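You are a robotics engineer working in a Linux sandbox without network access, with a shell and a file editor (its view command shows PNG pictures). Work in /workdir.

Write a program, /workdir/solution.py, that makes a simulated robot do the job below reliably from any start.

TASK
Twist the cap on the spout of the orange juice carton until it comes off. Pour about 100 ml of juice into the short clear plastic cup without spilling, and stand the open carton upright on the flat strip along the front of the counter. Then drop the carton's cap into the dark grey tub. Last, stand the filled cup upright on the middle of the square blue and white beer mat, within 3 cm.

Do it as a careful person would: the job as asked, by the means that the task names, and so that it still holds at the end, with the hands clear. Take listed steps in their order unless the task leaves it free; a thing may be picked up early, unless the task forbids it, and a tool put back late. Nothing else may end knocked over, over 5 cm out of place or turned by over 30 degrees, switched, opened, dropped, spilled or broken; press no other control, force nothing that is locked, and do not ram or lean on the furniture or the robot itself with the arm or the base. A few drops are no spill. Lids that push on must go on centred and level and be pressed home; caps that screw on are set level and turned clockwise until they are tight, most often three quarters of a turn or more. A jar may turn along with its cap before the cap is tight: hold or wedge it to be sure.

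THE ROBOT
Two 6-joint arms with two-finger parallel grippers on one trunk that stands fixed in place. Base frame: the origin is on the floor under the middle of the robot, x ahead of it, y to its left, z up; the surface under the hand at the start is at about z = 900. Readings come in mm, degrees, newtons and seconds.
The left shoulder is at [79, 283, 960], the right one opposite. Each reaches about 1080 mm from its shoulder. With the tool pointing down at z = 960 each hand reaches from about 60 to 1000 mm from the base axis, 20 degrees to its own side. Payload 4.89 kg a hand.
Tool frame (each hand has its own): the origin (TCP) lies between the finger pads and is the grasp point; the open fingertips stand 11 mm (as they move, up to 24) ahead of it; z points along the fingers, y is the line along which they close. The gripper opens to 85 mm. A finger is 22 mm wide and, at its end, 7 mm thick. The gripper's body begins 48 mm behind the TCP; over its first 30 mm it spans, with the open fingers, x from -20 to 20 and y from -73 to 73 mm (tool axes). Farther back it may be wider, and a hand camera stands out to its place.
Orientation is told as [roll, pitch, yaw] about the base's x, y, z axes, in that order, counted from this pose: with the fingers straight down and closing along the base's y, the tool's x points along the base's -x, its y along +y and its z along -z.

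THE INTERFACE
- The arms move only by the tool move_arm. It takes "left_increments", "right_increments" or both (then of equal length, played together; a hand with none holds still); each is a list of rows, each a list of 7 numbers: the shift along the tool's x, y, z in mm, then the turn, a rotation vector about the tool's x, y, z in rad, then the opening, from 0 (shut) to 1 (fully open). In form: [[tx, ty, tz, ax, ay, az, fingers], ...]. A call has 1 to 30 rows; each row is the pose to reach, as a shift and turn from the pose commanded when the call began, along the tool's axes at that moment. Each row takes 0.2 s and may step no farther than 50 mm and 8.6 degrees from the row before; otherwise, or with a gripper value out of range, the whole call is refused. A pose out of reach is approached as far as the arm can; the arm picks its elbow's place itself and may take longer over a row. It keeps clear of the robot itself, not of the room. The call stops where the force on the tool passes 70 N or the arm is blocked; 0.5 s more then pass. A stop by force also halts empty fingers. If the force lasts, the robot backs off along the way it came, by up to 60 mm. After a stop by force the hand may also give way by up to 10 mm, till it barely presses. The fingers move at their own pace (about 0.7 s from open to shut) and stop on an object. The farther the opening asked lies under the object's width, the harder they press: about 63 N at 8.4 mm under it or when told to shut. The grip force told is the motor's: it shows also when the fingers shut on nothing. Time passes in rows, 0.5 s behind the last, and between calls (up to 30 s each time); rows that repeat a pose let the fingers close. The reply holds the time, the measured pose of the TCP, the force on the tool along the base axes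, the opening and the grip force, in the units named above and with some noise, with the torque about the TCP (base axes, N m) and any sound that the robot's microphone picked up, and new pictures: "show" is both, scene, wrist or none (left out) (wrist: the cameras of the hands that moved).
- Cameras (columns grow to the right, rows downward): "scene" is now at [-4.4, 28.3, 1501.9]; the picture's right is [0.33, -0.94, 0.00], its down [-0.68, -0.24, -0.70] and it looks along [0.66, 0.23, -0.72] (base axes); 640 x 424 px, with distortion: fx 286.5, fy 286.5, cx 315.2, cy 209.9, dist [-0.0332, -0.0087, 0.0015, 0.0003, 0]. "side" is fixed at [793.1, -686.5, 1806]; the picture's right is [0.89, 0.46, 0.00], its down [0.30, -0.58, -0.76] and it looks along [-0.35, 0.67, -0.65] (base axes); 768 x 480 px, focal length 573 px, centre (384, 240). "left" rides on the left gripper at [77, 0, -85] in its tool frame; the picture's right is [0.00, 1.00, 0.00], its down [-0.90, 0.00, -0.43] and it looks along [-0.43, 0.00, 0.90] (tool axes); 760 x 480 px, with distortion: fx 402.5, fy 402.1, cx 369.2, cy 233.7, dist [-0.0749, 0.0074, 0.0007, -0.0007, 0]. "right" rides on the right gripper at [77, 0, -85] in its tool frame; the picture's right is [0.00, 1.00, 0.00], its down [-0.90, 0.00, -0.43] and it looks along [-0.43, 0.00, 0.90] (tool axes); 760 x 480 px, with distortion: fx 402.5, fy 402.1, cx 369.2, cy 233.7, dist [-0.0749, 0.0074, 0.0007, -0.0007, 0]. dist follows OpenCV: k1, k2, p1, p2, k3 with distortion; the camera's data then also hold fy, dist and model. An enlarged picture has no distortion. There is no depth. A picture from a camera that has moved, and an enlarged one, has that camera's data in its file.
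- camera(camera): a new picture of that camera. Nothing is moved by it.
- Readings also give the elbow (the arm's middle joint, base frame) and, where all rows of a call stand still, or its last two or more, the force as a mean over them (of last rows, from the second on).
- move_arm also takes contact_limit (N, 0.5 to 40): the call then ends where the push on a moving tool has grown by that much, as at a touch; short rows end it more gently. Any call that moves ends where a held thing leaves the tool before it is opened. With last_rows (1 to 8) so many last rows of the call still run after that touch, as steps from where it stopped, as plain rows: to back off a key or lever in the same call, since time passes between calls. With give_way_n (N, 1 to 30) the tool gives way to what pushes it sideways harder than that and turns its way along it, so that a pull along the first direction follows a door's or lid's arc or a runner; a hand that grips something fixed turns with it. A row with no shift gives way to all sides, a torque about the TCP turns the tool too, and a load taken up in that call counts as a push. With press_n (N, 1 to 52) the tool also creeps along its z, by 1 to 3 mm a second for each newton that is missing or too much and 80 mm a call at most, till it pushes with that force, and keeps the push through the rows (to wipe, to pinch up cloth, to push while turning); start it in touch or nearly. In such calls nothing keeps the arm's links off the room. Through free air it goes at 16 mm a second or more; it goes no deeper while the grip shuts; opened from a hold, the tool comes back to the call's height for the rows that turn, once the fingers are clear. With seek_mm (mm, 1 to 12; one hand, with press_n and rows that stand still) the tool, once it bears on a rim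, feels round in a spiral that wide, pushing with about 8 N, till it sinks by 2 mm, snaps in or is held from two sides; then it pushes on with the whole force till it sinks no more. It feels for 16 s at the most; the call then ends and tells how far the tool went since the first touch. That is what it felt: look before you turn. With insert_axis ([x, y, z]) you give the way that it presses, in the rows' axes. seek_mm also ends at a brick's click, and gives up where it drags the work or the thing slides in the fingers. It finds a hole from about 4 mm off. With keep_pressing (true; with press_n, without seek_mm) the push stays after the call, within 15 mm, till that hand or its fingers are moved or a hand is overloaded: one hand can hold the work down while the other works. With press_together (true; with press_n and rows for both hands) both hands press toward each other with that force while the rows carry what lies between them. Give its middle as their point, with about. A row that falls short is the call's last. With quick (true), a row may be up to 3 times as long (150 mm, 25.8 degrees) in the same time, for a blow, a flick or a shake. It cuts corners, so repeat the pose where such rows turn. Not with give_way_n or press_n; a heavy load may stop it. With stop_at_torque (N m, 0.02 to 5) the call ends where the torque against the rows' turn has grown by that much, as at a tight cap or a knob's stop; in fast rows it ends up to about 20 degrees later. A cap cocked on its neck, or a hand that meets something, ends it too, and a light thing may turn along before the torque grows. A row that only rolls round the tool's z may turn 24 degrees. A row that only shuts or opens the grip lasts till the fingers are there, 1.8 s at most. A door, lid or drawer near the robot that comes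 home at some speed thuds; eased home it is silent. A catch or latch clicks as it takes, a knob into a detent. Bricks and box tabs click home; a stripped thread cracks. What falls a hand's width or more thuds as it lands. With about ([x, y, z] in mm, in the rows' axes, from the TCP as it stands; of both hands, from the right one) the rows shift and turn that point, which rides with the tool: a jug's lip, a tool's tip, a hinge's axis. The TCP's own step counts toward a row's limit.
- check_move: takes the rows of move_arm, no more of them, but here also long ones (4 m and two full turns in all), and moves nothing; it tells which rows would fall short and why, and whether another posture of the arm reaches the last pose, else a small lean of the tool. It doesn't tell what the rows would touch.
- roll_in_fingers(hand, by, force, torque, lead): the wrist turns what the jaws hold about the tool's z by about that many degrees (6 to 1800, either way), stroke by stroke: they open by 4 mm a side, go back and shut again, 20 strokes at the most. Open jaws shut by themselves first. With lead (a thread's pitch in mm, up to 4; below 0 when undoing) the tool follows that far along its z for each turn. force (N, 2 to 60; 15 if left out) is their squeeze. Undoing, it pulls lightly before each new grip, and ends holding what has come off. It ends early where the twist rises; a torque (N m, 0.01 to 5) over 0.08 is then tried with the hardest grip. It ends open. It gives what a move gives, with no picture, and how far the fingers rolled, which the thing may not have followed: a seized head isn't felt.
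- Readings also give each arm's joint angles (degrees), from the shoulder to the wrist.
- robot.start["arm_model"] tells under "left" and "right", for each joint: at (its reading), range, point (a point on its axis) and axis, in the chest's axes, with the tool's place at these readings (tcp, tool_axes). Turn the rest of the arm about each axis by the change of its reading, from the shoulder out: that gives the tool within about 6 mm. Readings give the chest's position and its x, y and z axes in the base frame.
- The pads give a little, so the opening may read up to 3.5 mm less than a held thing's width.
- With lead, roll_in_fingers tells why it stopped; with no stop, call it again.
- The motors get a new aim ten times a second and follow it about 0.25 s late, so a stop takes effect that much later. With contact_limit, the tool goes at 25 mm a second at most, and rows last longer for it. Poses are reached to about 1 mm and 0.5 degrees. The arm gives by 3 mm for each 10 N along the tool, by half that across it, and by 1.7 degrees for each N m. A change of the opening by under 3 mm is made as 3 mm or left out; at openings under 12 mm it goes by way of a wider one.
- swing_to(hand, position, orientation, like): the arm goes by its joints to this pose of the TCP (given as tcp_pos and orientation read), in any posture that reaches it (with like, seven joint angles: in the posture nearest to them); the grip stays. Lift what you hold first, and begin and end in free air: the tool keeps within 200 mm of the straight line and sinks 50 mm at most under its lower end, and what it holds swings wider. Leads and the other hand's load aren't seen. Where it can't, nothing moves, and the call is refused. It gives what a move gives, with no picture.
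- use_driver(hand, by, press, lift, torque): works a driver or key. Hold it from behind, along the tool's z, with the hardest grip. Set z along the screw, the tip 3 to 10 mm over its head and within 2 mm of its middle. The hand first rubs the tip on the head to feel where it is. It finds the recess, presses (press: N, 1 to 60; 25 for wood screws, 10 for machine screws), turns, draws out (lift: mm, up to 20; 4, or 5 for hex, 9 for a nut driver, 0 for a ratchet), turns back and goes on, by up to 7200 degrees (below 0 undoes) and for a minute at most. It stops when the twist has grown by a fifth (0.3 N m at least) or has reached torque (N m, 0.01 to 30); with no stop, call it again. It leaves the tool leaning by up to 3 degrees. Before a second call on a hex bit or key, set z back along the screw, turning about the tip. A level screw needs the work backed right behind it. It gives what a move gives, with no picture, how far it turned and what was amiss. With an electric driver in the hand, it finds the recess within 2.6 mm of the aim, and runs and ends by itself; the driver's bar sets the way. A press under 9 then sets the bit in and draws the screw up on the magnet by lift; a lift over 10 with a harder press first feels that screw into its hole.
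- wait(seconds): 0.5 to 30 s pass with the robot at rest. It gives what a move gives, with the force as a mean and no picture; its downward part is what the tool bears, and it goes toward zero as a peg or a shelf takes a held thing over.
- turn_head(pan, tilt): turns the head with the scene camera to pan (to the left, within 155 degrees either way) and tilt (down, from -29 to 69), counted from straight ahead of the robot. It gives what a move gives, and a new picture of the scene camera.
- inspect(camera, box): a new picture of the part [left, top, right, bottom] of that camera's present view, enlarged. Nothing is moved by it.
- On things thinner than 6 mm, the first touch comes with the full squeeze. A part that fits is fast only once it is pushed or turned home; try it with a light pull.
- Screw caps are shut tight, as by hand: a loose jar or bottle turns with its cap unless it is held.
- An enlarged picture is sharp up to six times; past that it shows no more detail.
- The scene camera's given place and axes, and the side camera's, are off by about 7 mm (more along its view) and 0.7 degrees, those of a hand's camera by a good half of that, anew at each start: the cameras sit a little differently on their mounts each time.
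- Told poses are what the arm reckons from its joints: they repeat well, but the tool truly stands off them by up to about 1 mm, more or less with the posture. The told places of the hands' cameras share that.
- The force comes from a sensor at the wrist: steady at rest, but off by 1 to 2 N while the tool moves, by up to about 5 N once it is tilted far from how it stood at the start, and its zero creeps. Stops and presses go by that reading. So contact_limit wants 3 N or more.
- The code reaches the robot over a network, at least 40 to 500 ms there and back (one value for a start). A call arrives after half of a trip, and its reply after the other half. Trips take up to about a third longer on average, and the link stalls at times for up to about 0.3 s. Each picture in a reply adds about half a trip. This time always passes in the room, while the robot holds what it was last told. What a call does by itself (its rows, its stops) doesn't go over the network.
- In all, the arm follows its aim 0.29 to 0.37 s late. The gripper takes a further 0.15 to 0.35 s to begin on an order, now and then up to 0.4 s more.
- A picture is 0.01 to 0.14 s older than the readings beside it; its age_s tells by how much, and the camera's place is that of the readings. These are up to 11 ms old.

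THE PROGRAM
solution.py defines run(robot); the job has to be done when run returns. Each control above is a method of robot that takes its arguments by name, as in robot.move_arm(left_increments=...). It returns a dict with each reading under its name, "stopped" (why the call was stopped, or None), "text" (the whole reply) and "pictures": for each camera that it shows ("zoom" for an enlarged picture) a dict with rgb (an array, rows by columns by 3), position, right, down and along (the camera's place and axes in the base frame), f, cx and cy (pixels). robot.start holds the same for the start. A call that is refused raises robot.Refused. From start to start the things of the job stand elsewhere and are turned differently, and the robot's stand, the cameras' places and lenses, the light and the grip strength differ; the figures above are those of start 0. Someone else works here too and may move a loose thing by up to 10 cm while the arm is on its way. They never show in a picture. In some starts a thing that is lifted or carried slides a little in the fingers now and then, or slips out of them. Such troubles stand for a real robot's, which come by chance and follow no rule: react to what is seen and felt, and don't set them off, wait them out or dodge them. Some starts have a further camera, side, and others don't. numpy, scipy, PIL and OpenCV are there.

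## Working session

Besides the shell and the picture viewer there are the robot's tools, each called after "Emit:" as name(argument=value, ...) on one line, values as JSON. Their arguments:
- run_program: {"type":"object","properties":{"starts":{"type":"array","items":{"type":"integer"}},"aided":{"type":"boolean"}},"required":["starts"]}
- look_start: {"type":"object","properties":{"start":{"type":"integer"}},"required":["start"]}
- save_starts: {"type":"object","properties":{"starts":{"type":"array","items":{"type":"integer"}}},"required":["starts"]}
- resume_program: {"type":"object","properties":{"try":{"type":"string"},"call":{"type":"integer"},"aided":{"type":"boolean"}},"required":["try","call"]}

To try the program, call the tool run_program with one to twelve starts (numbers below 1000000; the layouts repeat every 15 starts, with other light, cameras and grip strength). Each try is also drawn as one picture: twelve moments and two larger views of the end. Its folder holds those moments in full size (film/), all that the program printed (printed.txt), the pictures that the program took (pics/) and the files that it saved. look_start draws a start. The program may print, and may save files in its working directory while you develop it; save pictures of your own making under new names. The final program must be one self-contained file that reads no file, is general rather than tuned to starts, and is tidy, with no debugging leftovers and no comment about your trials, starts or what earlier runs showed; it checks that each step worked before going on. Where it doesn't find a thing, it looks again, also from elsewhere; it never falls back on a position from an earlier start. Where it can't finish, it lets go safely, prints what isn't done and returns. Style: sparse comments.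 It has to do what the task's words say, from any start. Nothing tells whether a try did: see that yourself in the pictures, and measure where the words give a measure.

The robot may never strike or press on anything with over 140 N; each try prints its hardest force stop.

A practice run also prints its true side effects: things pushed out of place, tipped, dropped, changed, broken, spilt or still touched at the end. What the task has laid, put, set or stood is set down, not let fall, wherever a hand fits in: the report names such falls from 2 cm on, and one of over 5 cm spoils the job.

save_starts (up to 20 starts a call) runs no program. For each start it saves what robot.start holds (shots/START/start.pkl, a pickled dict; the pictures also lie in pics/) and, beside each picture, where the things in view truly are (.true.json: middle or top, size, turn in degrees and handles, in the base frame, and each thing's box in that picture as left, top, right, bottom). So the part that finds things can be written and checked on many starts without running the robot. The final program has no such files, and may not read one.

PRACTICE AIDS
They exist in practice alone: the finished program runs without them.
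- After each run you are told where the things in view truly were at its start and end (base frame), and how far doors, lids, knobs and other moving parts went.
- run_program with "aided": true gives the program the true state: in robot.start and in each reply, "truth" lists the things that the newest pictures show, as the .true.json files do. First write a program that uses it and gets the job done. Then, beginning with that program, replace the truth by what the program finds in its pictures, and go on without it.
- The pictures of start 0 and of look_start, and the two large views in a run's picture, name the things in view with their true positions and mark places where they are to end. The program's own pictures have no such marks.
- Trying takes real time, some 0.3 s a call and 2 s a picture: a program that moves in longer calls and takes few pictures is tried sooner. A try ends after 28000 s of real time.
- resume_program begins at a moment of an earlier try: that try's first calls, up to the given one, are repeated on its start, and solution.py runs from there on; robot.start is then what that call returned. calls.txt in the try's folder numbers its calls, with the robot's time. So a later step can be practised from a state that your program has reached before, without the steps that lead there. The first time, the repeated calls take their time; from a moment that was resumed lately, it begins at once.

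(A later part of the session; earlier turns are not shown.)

Emit:
run_program(starts=[15,17,18,22,23,24,25,26,27,28,29,30], aided=true)

```text
start 15: the program ran to its end; ended at 334 s after 172 calls; force stops 0; side effects: none; picture: runs/023_start15/film.png
truly, at the start (base frame, mm): juice carton middle [463.0, 150.0, 1016.0], turned -69.0 degrees; plastic cup middle [944.0, 248.0, 933.0], turned -90.0 degrees; counter front strip top [360.0, -300.0, 900.0], turned -90.0 degrees; lid middle [463.0, 150.0, 1131.0], turned -69.0 degrees; scrap tub middle [303.0, 469.0, 938.0], turned 64.0 degrees; beer mat middle [310.0, -140.0, 901.0], turned 140.0 degrees; crown cap middle [315.0, 453.0, 907.0], turned 64.0 degrees
truly, at the end (base frame, mm): juice carton middle [421.0, -320.0, 1016.0], turned -115.0 degrees; plastic cup middle [312.0, -137.0, 940.0], turned -144.0 degrees; counter front strip top [360.0, -300.0, 900.0], turned -90.0 degrees; lid middle [288.0, 489.0, 909.0], turned -55.0 degrees; scrap tub middle [303.0, 469.0, 938.0], turned 64.0 degrees; beer mat middle [310.0, -140.0, 901.0], turned 140.0 degrees; small block middle [560.0, 528.0, 922.0], turned -76.0 degrees; sugar syrup pump middle [772.0, 800.0, 1115.0], slid to -0.0 (shut 0.0, open 13.0); crown cap middle [319.0, 487.0, 907.0], turned 69.0 degrees
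truly, parts that move: sugar syrup pump slides from 0 (shut) to 13 (open) mm: -0 at the start, -0 to -0 on the way, -0 at the end; first lane key slides from 0 (shut) to 5 (open) mm: -0 at the start, -0 to -0 on the way, -0 at the end; third lane key slides from 0 (shut) to 5 (open) mm: -0 at the start, -0 to -0 on the way, -0 at the end; second lane key slides from 0 (shut) to 5 (open) mm: -0 at the start, -0 to -0 on the way, -0 at the end; first cup carrier slides from 0 (shut) to 395 (open) mm: 0 at the start, 0 to 0 on the way, 0 at the end; second cup carrier slides from 0 (shut) to 368 (open) mm: 0 at the start, 0 to 0 on the way, 0 at the end; third cup carrier slides from 0 (shut) to 318 (open) mm: 0 at the start, 0 to 0 on the way, 0 at the end; main switch turns from 0 (shut) to 90 (open) degrees: 0 at the start, 0 to 0 on the way, 0 at the end
[#116] Poured about 98 ml.
[#157] The cup stands 4 mm from the middle of the mat.
[#157] Done.

start 17: the program ran to its end; ended at 366 s after 175 calls; force stops 0; side effects: none; picture: runs/023_start17/film.png
truly, at the start (base frame, mm): juice carton middle [388.0, 111.0, 1016.0], turned 174.0 degrees; plastic cup middle [944.0, 198.0, 933.0], turned -90.0 degrees; counter front strip top [360.0, -350.0, 900.0], turned -90.0 degrees; lid middle [388.0, 111.0, 1131.0], turned 174.0 degrees; scrap tub middle [396.0, 241.0, 938.0], turned 123.0 degrees; beer mat middle [370.0, -105.0, 901.0], turned -177.0 degrees; crown cap middle [387.0, 223.0, 907.0], turned 123.0 degrees; crown cap middle [385.0, 258.0, 907.0], turned 123.0 degrees; crown cap middle [416.0, 242.0, 907.0], turned 123.0 degrees
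truly, at the end (base frame, mm): juice carton middle [380.0, -621.0, 1016.0], turned 18.0 degrees; plastic cup middle [371.0, -111.0, 940.0], turned -143.0 degrees; counter front strip top [360.0, -350.0, 900.0], turned -90.0 degrees; lid middle [396.0, 266.0, 914.0], turned -2.0 degrees; scrap tub middle [396.0, 241.0, 938.0], turned 123.0 degrees; beer mat middle [370.0, -105.0, 901.0], turned -177.0 degrees; small block middle [500.0, 410.0, 922.0], turned -76.0 degrees; sugar syrup pump middle [772.0, 750.0, 1115.0], slid to -0.0 (shut 0.0, open 13.0); crown cap middle [416.0, 242.0, 907.0], turned 123.0 degrees; sugar syrup bottle middle [790.0, 750.0, 992.0], turned -90.0 degrees
truly, parts that move: sugar syrup pump slides from 0 (shut) to 13 (open) mm: -0 at the start, -0 to -0 on the way, -0 at the end; second lane key slides from 0 (shut) to 5 (open) mm: -0 at the start, -0 to -0 on the way, -0 at the end; first lane key slides from 0 (shut) to 5 (open) mm: -0 at the start, -0 to -0 on the way, -0 at the end; third lane key slides from 0 (shut) to 5 (open) mm: -0 at the start, -0 to -0 on the way, -0 at the end; first cup carrier slides from 0 (shut) to 395 (open) mm: 0 at the start, 0 to 0 on the way, -0 at the end; second cup carrier slides from 0 (shut) to 368 (open) mm: 0 at the start, 0 to 0 on the way, 0 at the end; third cup carrier slides from 0 (shut) to 318 (open) mm: 0 at the start, 0 to 0 on the way, 0 at the end; fourth cup carrier slides from 0 (shut) to 319 (open) mm: 0 at the start, 0 to 0 on the way, 0 at the end
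[#116] Poured about 97 ml.
[#160] The cup stands 4 mm from the middle of the mat.
[#160] Done.

start 18: the program ran to its end; ended at 349 s after 183 calls; force stops 0; side effects: none; picture: runs/023_start18/film.png
truly, at the start (base frame, mm): juice carton middle [536.0, 209.0, 1016.0], turned 36.0 degrees; plastic cup middle [994.0, 298.0, 933.0], turned -90.0 degrees; counter front strip top [410.0, -250.0, 900.0], turned -90.0 degrees; lid middle [536.0, 209.0, 1131.0], turned 36.0 degrees; scrap tub middle [431.0, 561.0, 938.0], turned 120.0 degrees; beer mat middle [441.0, -160.0, 901.0], turned -56.0 degrees
truly, at the end (base frame, mm): juice carton middle [443.0, -361.0, 1016.0], turned -30.0 degrees; plastic cup middle [432.0, -161.0, 940.0], turned -139.0 degrees; counter front strip top [410.0, -250.0, 900.0], turned -90.0 degrees; lid middle [428.0, 560.0, 916.0], turned -78.0 degrees; scrap tub middle [431.0, 561.0, 938.0], turned 120.0 degrees; beer mat middle [441.0, -160.0, 901.0], turned -56.0 degrees; small block middle [610.0, 566.0, 922.0], turned -76.0 degrees
truly, parts that move: second lane key slides from 0 (shut) to 5 (open) mm: -0 at the start, -0 to -0 on the way, -0 at the end; first lane key slides from 0 (shut) to 5 (open) mm: -0 at the start, -0 to -0 on the way, -0 at the end; third lane key slides from 0 (shut) to 5 (open) mm: -0 at the start, -0 to -0 on the way, -0 at the end; first cup carrier slides from 0 (shut) to 395 (open) mm: 0 at the start, 0 to 0 on the way, -0 at the end; second cup carrier slides from 0 (shut) to 368 (open) mm: 0 at the start, 0 to 0 on the way, 0 at the end; third cup carrier slides from 0 (shut) to 318 (open) mm: 0 at the start, 0 to 0 on the way, 0 at the end; main switch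 turns from 0 (shut) to 90 (open) degrees: 0 at the start, 0 to 0 on the way, 0 at the end; fourth lane key slides from 0 (shut) to 5 (open) mm: -0 at the start, -0 to -0 on the way, -0 at the end
[#126] Poured about 101 ml.
[#168] The cup stands 11 mm from the middle of the mat.
[#168] Done.

start 22: the program ran to its end; ended at 352 s after 191 calls; force stops 0; side effects: none; picture: runs/023_start22/film.png
truly, at the start (base frame, mm): juice carton middle [400.0, 155.0, 1016.0], turned -53.0 degrees; plastic cup middle [994.0, 248.0, 933.0], turned -90.0 degrees; counter front strip top [410.0, -300.0, 900.0], turned -90.0 degrees; lid middle [400.0, 155.0, 1131.0], turned -53.0 degrees; scrap tub middle [457.0, 541.0, 938.0], turned 158.0 degrees; beer mat middle [500.0, -259.0, 901.0], turned -109.0 degrees; crown cap middle [460.0, 521.0, 907.0], turned 158.0 degrees; small block middle [610.0, 503.0, 922.0], turned -76.0 degrees; crown cap middle [439.0, 548.0, 907.0], turned 158.0 degrees; crown cap middle [473.0, 553.0, 907.0], turned 158.0 degrees
truly, at the end (base frame, mm): juice carton middle [402.0, -583.0, 1016.0], turned -155.0 degrees; plastic cup middle [500.0, -256.0, 940.0], turned -136.0 degrees; counter front strip top [410.0, -300.0, 900.0], turned -90.0 degrees; lid middle [459.0, 540.0, 916.0], turned -166.0 degrees; scrap tub middle [457.0, 541.0, 938.0], turned 158.0 degrees; beer mat middle [500.0, -259.0, 901.0], turned -109.0 degrees; small block middle [610.0, 503.0, 922.0], turned -76.0 degrees; sugar syrup pump middle [822.0, 800.0, 1115.0], slid to -0.0 (shut 0.0, open 13.0)
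truly, parts that move: sugar syrup pump slides from 0 (shut) to 13 (open) mm: -0 at the start, -0 to -0 on the way, -0 at the end; second lane key slides from 0 (shut) to 5 (open) mm: -0 at the start, -0 to -0 on the way, -0 at the end; first lane key slides from 0 (shut) to 5 (open) mm: -0 at the start, -0 to -0 on the way, -0 at the end; third lane key slides from 0 (shut) to 5 (open) mm: -0 at the start, -0 to -0 on the way, -0 at the end; first cup carrier slides from 0 (shut) to 395 (open) mm: 0 at the start, 0 to 0 on the way, -0 at the end; second cup carrier slides from 0 (shut) to 368 (open) mm: 0 at the start, 0 to 0 on the way, 0 at the end; third cup carrier slides from 0 (shut) to 318 (open) mm: 0 at the start, 0 to 0 on the way, 0 at the end; main switch turns from 0 (shut) to 90 (open) degrees: 0 at the start, 0 to 0 on the way, 0 at the end
[#128] Poured about 106 ml.
[#176] The cup stands 6 mm from the middle of the mat.
[#176] Done.

start 23: the program ran to its end; ended at 403 s after 208 calls; force stops 0; side effects: none; picture: runs/023_start23/film.png
truly, at the start (base frame, mm): juice carton middle [522.0, 181.0, 1016.0], turned -22.0 degrees; plastic cup middle [994.0, 298.0, 933.0], turned -90.0 degrees; counter front strip top [410.0, -250.0, 900.0], turned -90.0 degrees; lid middle [522.0, 181.0, 1131.0], turned -22.0 degrees; scrap tub middle [417.0, 348.0, 938.0], turned 62.0 degrees; beer mat middle [361.0, 140.0, 901.0], turned 34.0 degrees; crown cap middle [426.0, 366.0, 907.0], turned 62.0 degrees; crown cap middle [397.0, 347.0, 907.0], turned 62.0 degrees; crown cap middle [428.0, 331.0, 907.0], turned 62.0 degrees; small block middle [492.0, 510.0, 922.0], turned -76.0 degrees
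truly, at the end (base frame, mm): juice carton middle [399.0, -580.0, 1016.0], turned -156.0 degrees; plastic cup middle [364.0, 146.0, 940.0], turned -67.0 degrees; counter front strip top [410.0, -250.0, 900.0], turned -90.0 degrees; lid middle [415.0, 349.0, 916.0], turned 175.0 degrees; scrap tub middle [417.0, 348.0, 938.0], turned 62.0 degrees; beer mat middle [361.0, 140.0, 901.0], turned 34.0 degrees; small block middle [492.0, 510.0, 922.0], turned -76.0 degrees; crown cap middle [426.0, 366.0, 907.0], turned 62.0 degrees; crown cap middle [428.0, 331.0, 907.0], turned 62.0 degrees; crown cap middle [397.0, 347.0, 907.0], turned 62.0 degrees
truly, parts that move: second lane key slides from 0 (shut) to 5 (open) mm: -0 at the start, -0 to -0 on the way, -0 at the end; first lane key slides from 0 (shut) to 5 (open) mm: -0 at the start, -0 to -0 on the way, -0 at the end; third lane key slides from 0 (shut) to 5 (open) mm: -0 at the start, -0 to -0 on the way, -0 at the end; first cup carrier slides from 0 (shut) to 395 (open) mm: 0 at the start, 0 to 0 on the way, -0 at the end; second cup carrier slides from 0 (shut) to 368 (open) mm: 0 at the start, 0 to 0 on the way, 0 at the end; third cup carrier slides from 0 (shut) to 318 (open) mm: 0 at the start, 0 to 0 on the way, 0 at the end; main switch turns from 0 (shut) to 90 (open) degrees: 0 at the start, 0 to 0 on the way, 0 at the end; sugar syrup pump slides from 0 (shut) to 13 (open) mm: -0 at the start, -0 to -0 on the way, -0 at the end
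[#119] Poured about 100 ml.
[#128] Trying to stand the carton on the strip: the carton has slid in the fingers.
[#189] The cup stands 5 mm from the middle of the mat.
[#189] Done.

start 24: the program ran to its end; ended at 334 s after 190 calls; force stops 0; side effects: none; picture: runs/023_start24/film.png
truly, at the start (base frame, mm): juice carton middle [441.0, 222.0, 1016.0], turned 27.0 degrees; plastic cup middle [994.0, 298.0, 933.0], turned -90.0 degrees; counter front strip top [410.0, -250.0, 900.0], turned -90.0 degrees; lid middle [441.0, 222.0, 1131.0], turned 27.0 degrees; scrap tub middle [439.0, 392.0, 938.0], turned -1.0 degrees; beer mat middle [476.0, -212.0, 901.0], turned 3.0 degrees; crown cap middle [429.0, 375.0, 907.0], turned -1.0 degrees; crown cap middle [459.0, 392.0, 907.0], turned -1.0 degrees; crown cap middle [429.0, 409.0, 907.0], turned -1.0 degrees
truly, at the end (base frame, mm): juice carton middle [401.0, -580.0, 1016.0], turned -65.0 degrees; plastic cup middle [478.0, -208.0, 940.0], turned -145.0 degrees; counter front strip top [410.0, -250.0, 900.0], turned -90.0 degrees; lid middle [438.0, 392.0, 916.0], turned -104.0 degrees; scrap tub middle [439.0, 392.0, 938.0], turned -1.0 degrees; beer mat middle [476.0, -212.0, 901.0], turned 3.0 degrees; small block middle [560.0, 510.0, 922.0], turned -76.0 degrees; crown cap middle [459.0, 392.0, 907.0], turned -1.0 degrees; crown cap middle [429.0, 409.0, 907.0], turned -1.0 degrees; crown cap middle [429.0, 375.0, 907.0], turned -1.0 degrees
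truly, parts that move: second lane key slides from 0 (shut) to 5 (open) mm: -0 at the start, -0 to -0 on the way, -0 at the end; first lane key slides from 0 (shut) to 5 (open) mm: -0 at the start, -0 to -0 on the way, -0 at the end; third lane key slides from 0 (shut) to 5 (open) mm: -0 at the start, -0 to -0 on the way, -0 at the end; first cup carrier slides from 0 (shut) to 395 (open) mm: 0 at the start, 0 to 0 on the way, 0 at the end; second cup carrier slides from 0 (shut) to 368 (open) mm: 0 at the start, 0 to 0 on the way, 0 at the end; third cup carrier slides from 0 (shut) to 318 (open) mm: 0 at the start, 0 to 0 on the way, 0 at the end; main switch turns from 0 (shut) to 90 (open) degrees: 0 at the start, 0 to 0 on the way, 0 at the end; fourth lane key slides from 0 (shut) to 5 (open) mm: -0 at the start, -0 to -0 on the way, -0 at the end
[#131] Poured about 100 ml.
[#175] The cup stands 6 mm from the middle of the mat.
[#175] Done.

start 25: the program ran to its end; ended at 366 s after 200 calls; force stops 0; side effects: none; picture: runs/023_start25/film.png
truly, at the start (base frame, mm): juice carton middle [441.0, 220.0, 1016.0], turned -58.0 degrees; plastic cup middle [944.0, 248.0, 933.0], turned -90.0 degrees; counter front strip top [360.0, -300.0, 900.0], turned -90.0 degrees; lid middle [441.0, 220.0, 1131.0], turned -58.0 degrees; scrap tub middle [427.0, 507.0, 938.0], turned -7.0 degrees; beer mat middle [434.0, 80.0, 901.0], turned -88.0 degrees
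truly, at the end (base frame, mm): juice carton middle [341.0, 281.0, 1016.0], turned -22.0 degrees; plastic cup middle [437.0, 79.0, 940.0], turned -99.0 degrees; counter front strip top [360.0, -300.0, 900.0], turned -90.0 degrees; lid middle [425.0, 506.0, 916.0], turned -174.0 degrees; scrap tub middle [427.0, 507.0, 938.0], turned -7.0 degrees; beer mat middle [434.0, 80.0, 901.0], turned -88.0 degrees; crown cap middle [447.0, 505.0, 907.0], turned -7.0 degrees; crown cap middle [415.0, 491.0, 907.0], turned -7.0 degrees; crown cap middle [419.0, 525.0, 907.0], turned -7.0 degrees; small block middle [656.0, 460.0, 922.0], turned -76.0 degrees
truly, parts that move: sugar syrup pump slides from 0 (shut) to 13 (open) mm: -0 at the start, -0 to -0 on the way, -0 at the end; first lane key slides from 0 (shut) to 5 (open) mm: -0 at the start, -0 to -0 on the way, -0 at the end; second lane key slides from 0 (shut) to 5 (open) mm: -0 at the start, -0 to -0 on the way, -0 at the end; third lane key slides from 0 (shut) to 5 (open) mm: -0 at the start, -0 to -0 on the way, -0 at the end; first cup carrier slides from 0 (shut) to 395 (open) mm: 0 at the start, 0 to 0 on the way, 0 at the end; second cup carrier slides from 0 (shut) to 368 (open) mm: 0 at the start, 0 to 0 on the way, 0 at the end; third cup carrier slides from 0 (shut) to 318 (open) mm: 0 at the start, 0 to 0 on the way, 0 at the end
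[#142] Poured about 103 ml.
[#185] The cup stands 2 mm from the middle of the mat.
[#185] Done.

start 26: the program ran to its end; ended at 357 s after 201 calls; force stops 0; side effects: none; picture: runs/023_start26/film.png
truly, at the start (base frame, mm): juice carton middle [424.0, 216.0, 1016.0], turned 120.0 degrees; plastic cup middle [994.0, 248.0, 933.0], turned -90.0 degrees; counter front strip top [410.0, -300.0, 900.0], turned -90.0 degrees; lid middle [424.0, 216.0, 1131.0], turned 120.0 degrees; scrap tub middle [357.0, 408.0, 938.0], turned 47.0 degrees; beer mat middle [494.0, -60.0, 901.0], turned -105.0 degrees; crown cap middle [363.0, 389.0, 907.0], turned 47.0 degrees; crown cap middle [338.0, 412.0, 907.0], turned 47.0 degrees; crown cap middle [371.0, 422.0, 907.0], turned 47.0 degrees; small block middle [534.0, 460.0, 922.0], turned -76.0 degrees
truly, at the end (base frame, mm): juice carton middle [400.0, -580.0, 1016.0], turned 25.0 degrees; plastic cup middle [495.0, -61.0, 940.0], turned -115.0 degrees; counter front strip top [410.0, -300.0, 900.0], turned -90.0 degrees; lid middle [342.0, 404.0, 916.0], turned -131.0 degrees; scrap tub middle [357.0, 408.0, 938.0], turned 47.0 degrees; beer mat middle [494.0, -60.0, 901.0], turned -105.0 degrees; small block middle [534.0, 460.0, 922.0], turned -76.0 degrees; crown cap middle [371.0, 422.0, 907.0], turned 47.0 degrees; crown cap middle [365.0, 386.0, 907.0], turned 50.0 degrees; crown cap middle [338.0, 412.0, 907.0], turned 47.0 degrees
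truly, parts that move: sugar syrup pump slides from 0 (shut) to 13 (open) mm: -0 at the start, -0 to -0 on the way, -0 at the end; first lane key slides from 0 (shut) to 5 (open) mm: -0 at the start, -0 to -0 on the way, -0 at the end; second lane key slides from 0 (shut) to 5 (open) mm: -0 at the start, -0 to -0 on the way, -0 at the end; third lane key slides from 0 (shut) to 5 (open) mm: -0 at the start, -0 to -0 on the way, -0 at the end; first cup carrier slides from 0 (shut) to 395 (open) mm: 0 at the start, 0 to 0 on the way, 0 at the end; second cup carrier slides from 0 (shut) to 368 (open) mm: 0 at the start, 0 to 0 on the way, 0 at the end; third cup carrier slides from 0 (shut) to 318 (open) mm: 0 at the start, 0 to 0 on the way, 0 at the end; main switch turns from 0 (shut) to 90 (open) degrees: 0 at the start, 0 to 0 on the way, 0 at the end
[#57] Trying to twist off the cap: the cap slipped out of the fingers.
[#137] Poured about 101 ml.
[#181] The cup stands 4 mm from the middle of the mat.
[#181] Done.

start 27: the program ran to its end; ended at 316 s after 180 calls; force stops 0; side effects: none; picture: runs/023_start27/film.png
truly, at the start (base frame, mm): juice carton middle [398.0, 151.0, 1016.0], turned 155.0 degrees; plastic cup middle [994.0, 248.0, 933.0], turned -90.0 degrees; counter front strip top [410.0, -300.0, 900.0], turned -90.0 degrees; lid middle [398.0, 151.0, 1131.0], turned 155.0 degrees; scrap tub middle [437.0, 493.0, 938.0], turned 12.0 degrees; beer mat middle [464.0, -196.0, 901.0], turned -119.0 degrees
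truly, at the end (base frame, mm): juice carton middle [439.0, -380.0, 1016.0], turned 56.0 degrees; plastic cup middle [469.0, -193.0, 940.0], turned -135.0 degrees; counter front strip top [410.0, -300.0, 900.0], turned -90.0 degrees; lid middle [434.0, 493.0, 916.0], turned 14.0 degrees; scrap tub middle [437.0, 493.0, 938.0], turned 12.0 degrees; beer mat middle [464.0, -196.0, 901.0], turned -119.0 degrees; small block middle [610.0, 532.0, 922.0], turned -76.0 degrees; sugar syrup pump middle [822.0, 800.0, 1115.0], slid to -0.0 (shut 0.0, open 13.0)
truly, parts that move: sugar syrup pump slides from 0 (shut) to 13 (open) mm: -0 at the start, -0 to -0 on the way, -0 at the end; second lane key slides from 0 (shut) to 5 (open) mm: -0 at the start, -0 to -0 on the way, -0 at the end; first lane key slides from 0 (shut) to 5 (open) mm: -0 at the start, -0 to -0 on the way, -0 at the end; third lane key slides from 0 (shut) to 5 (open) mm: -0 at the start, -0 to -0 on the way, -0 at the end; first cup carrier slides from 0 (shut) to 395 (open) mm: 0 at the start, 0 to 0 on the way, 0 at the end; second cup carrier slides from 0 (shut) to 368 (open) mm: 0 at the start, 0 to 0 on the way, 0 at the end; third cup carrier slides from 0 (shut) to 318 (open) mm: 0 at the start, 0 to 0 on the way, 0 at the end; main switch turns from 0 (shut) to 90 (open) degrees: 0 at the start, 0 to 0 on the way, 0 at the end
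[#123] Poured about 97 ml.
[#165] The cup stands 4 mm from the middle of the mat.
[#165] Done.

start 28: the program ran to its end; ended at 366 s after 180 calls; force stops 0; side effects: none; picture: runs/023_start28/film.png
truly, at the start (base frame, mm): juice carton middle [393.0, 198.0, 1016.0], turned -179.0 degrees; plastic cup middle [994.0, 248.0, 933.0], turned -90.0 degrees; counter front strip top [410.0, -300.0, 900.0], turned -90.0 degrees; lid middle [393.0, 198.0, 1131.0], turned -179.0 degrees; scrap tub middle [499.0, 406.0, 938.0], turned 64.0 degrees; beer mat middle [448.0, 14.0, 901.0], turned -125.0 degrees
truly, at the end (base frame, mm): juice carton middle [423.0, -220.0, 1016.0], turned 79.0 degrees; plastic cup middle [448.0, 10.0, 940.0], turned -124.0 degrees; counter front strip top [410.0, -300.0, 900.0], turned -90.0 degrees; lid middle [500.0, 406.0, 916.0], turned -29.0 degrees; scrap tub middle [499.0, 406.0, 938.0], turned 64.0 degrees; beer mat middle [448.0, 14.0, 901.0], turned -125.0 degrees; small block middle [610.0, 499.0, 922.0], turned -76.0 degrees; sugar syrup pump middle [822.0, 800.0, 1115.0], slid to -0.0 (shut 0.0, open 13.0)
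truly, parts that move: sugar syrup pump slides from 0 (shut) to 13 (open) mm: -0 at the start, -0 to -0 on the way, -0 at the end; second lane key slides from 0 (shut) to 5 (open) mm: -0 at the start, -0 to -0 on the way, -0 at the end; first lane key slides from 0 (shut) to 5 (open) mm: -0 at the start, -0 to -0 on the way, -0 at the end; third lane key slides from 0 (shut) to 5 (open) mm: -0 at the start, -0 to -0 on the way, -0 at the end; fourth lane key slides from 0 (shut) to 5 (open) mm: -0 at the start, -0 to -0 on the way, -0 at the end; first cup carrier slides from 0 (shut) to 395 (open) mm: 0 at the start, 0 to 0 on the way, -0 at the end; second cup carrier slides from 0 (shut) to 368 (open) mm: 0 at the start, 0 to 0 on the way, 0 at the end; third cup carrier slides from 0 (shut) to 318 (open) mm: 0 at the start, 0 to 0 on the way, 0 at the end
[#124] Poured about 95 ml.
[#165] The cup stands 5 mm from the middle of the mat.
[#165] Done.

start 29: the program ran to its end; ended at 384 s after 170 calls; force stops 0; side effects: none; picture: runs/023_start29/film.png
truly, at the start (base frame, mm): juice carton middle [400.0, 193.0, 1016.0], turned -22.0 degrees; plastic cup middle [944.0, 248.0, 933.0], turned -90.0 degrees; counter front strip top [360.0, -300.0, 900.0], turned -90.0 degrees; lid middle [400.0, 193.0, 1131.0], turned -22.0 degrees; scrap tub middle [300.0, 493.0, 938.0], turned -24.0 degrees; beer mat middle [391.0, 53.0, 901.0], turned 94.0 degrees; small block middle [516.0, 460.0, 922.0], turned -76.0 degrees; crown cap middle [318.0, 485.0, 907.0], turned -24.0 degrees; crown cap middle [284.0, 481.0, 907.0], turned -24.0 degrees; crown cap middle [298.0, 513.0, 907.0], turned -24.0 degrees
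truly, at the end (base frame, mm): juice carton middle [401.0, -580.0, 1016.0], turned -155.0 degrees; plastic cup middle [397.0, 56.0, 940.0], turned -100.0 degrees; counter front strip top [360.0, -300.0, 900.0], turned -90.0 degrees; lid middle [269.0, 496.0, 918.0], turned 47.0 degrees; scrap tub middle [300.0, 493.0, 938.0], turned -24.0 degrees; beer mat middle [391.0, 53.0, 901.0], turned 94.0 degrees; small block middle [516.0, 460.0, 922.0], turned -76.0 degrees; crown cap middle [322.0, 483.0, 907.0], turned -24.0 degrees; crown cap middle [303.0, 516.0, 907.0], turned -20.0 degrees; crown cap middle [287.0, 478.0, 907.0], turned -24.0 degrees
truly, parts that move: sugar syrup pump slides from 0 (shut) to 13 (open) mm: -0 at the start, -0 to -0 on the way, -0 at the end; second lane key slides from 0 (shut) to 5 (open) mm: -0 at the start, -0 to -0 on the way, -0 at the end; first lane key slides from 0 (shut) to 5 (open) mm: -0 at the start, -0 to -0 on the way, -0 at the end; third lane key slides from 0 (shut) to 5 (open) mm: -0 at the start, -0 to -0 on the way, -0 at the end; first cup carrier slides from 0 (shut) to 395 (open) mm: 0 at the start, 0 to 0 on the way, -0 at the end; second cup carrier slides from 0 (shut) to 368 (open) mm: 0 at the start, 0 to 0 on the way, 0 at the end; third cup carrier slides from 0 (shut) to 318 (open) mm: 0 at the start, 0 to 0 on the way, 0 at the end; main switch turns from 0 (shut) to 90 (open) degrees: 0 at the start, 0 to 0 on the way, 0 at the end
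[#113] Poured about 101 ml.
[#155] The cup stands 4 mm from the middle of the mat.
[#155] Done.

start 30: the program ran to its end; ended at 322 s after 179 calls; force stops 0; side effects: none; picture: runs/023_start30/film.png
truly, at the start (base frame, mm): juice carton middle [463.0, 150.0, 1016.0], turned -69.0 degrees; plastic cup middle [944.0, 248.0, 933.0], turned -90.0 degrees; counter front strip top [360.0, -300.0, 900.0], turned -90.0 degrees; lid middle [463.0, 150.0, 1131.0], turned -69.0 degrees; scrap tub middle [303.0, 469.0, 938.0], turned 64.0 degrees; beer mat middle [310.0, -140.0, 901.0], turned 140.0 degrees; crown cap middle [315.0, 453.0, 907.0], turned 64.0 degrees
truly, at the end (base frame, mm): juice carton middle [380.0, -621.0, 1016.0], turned -162.0 degrees; plastic cup middle [315.0, -148.0, 940.0], turned -144.0 degrees; counter front strip top [360.0, -300.0, 900.0], turned -90.0 degrees; lid middle [294.0, 467.0, 914.0], turned 179.0 degrees; scrap tub middle [303.0, 469.0, 938.0], turned 64.0 degrees; beer mat middle [310.0, -140.0, 901.0], turned 140.0 degrees; small block middle [560.0, 528.0, 922.0], turned -76.0 degrees; crown cap middle [316.0, 452.0, 907.0], turned 69.0 degrees; crown cap middle [313.0, 488.0, 907.0], turned 62.0 degrees
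truly, parts that move: sugar syrup pump slides from 0 (shut) to 13 (open) mm: -0 at the start, -0 to -0 on the way, -0 at the end; first lane key slides from 0 (shut) to 5 (open) mm: -0 at the start, -0 to -0 on the way, -0 at the end; third lane key slides from 0 (shut) to 5 (open) mm: -0 at the start, -0 to -0 on the way, -0 at the end; second lane key slides from 0 (shut) to 5 (open) mm: -0 at the start, -0 to -0 on the way, -0 at the end; first cup carrier slides from 0 (shut) to 395 (open) mm: 0 at the start, 0 to 0 on the way, -0 at the end; second cup carrier slides from 0 (shut) to 368 (open) mm: 0 at the start, 0 to 0 on the way, 0 at the end; third cup carrier slides from 0 (shut) to 318 (open) mm: 0 at the start, 0 to 0 on the way, 0 at the end; fourth lane key slides from 0 (shut) to 5 (open) mm: -0 at the start, -0 to -0 on the way, -0 at the end
[#119] Poured about 99 ml.
[#164] The cup stands 7 mm from the middle of the mat.
[#164] Done.
```

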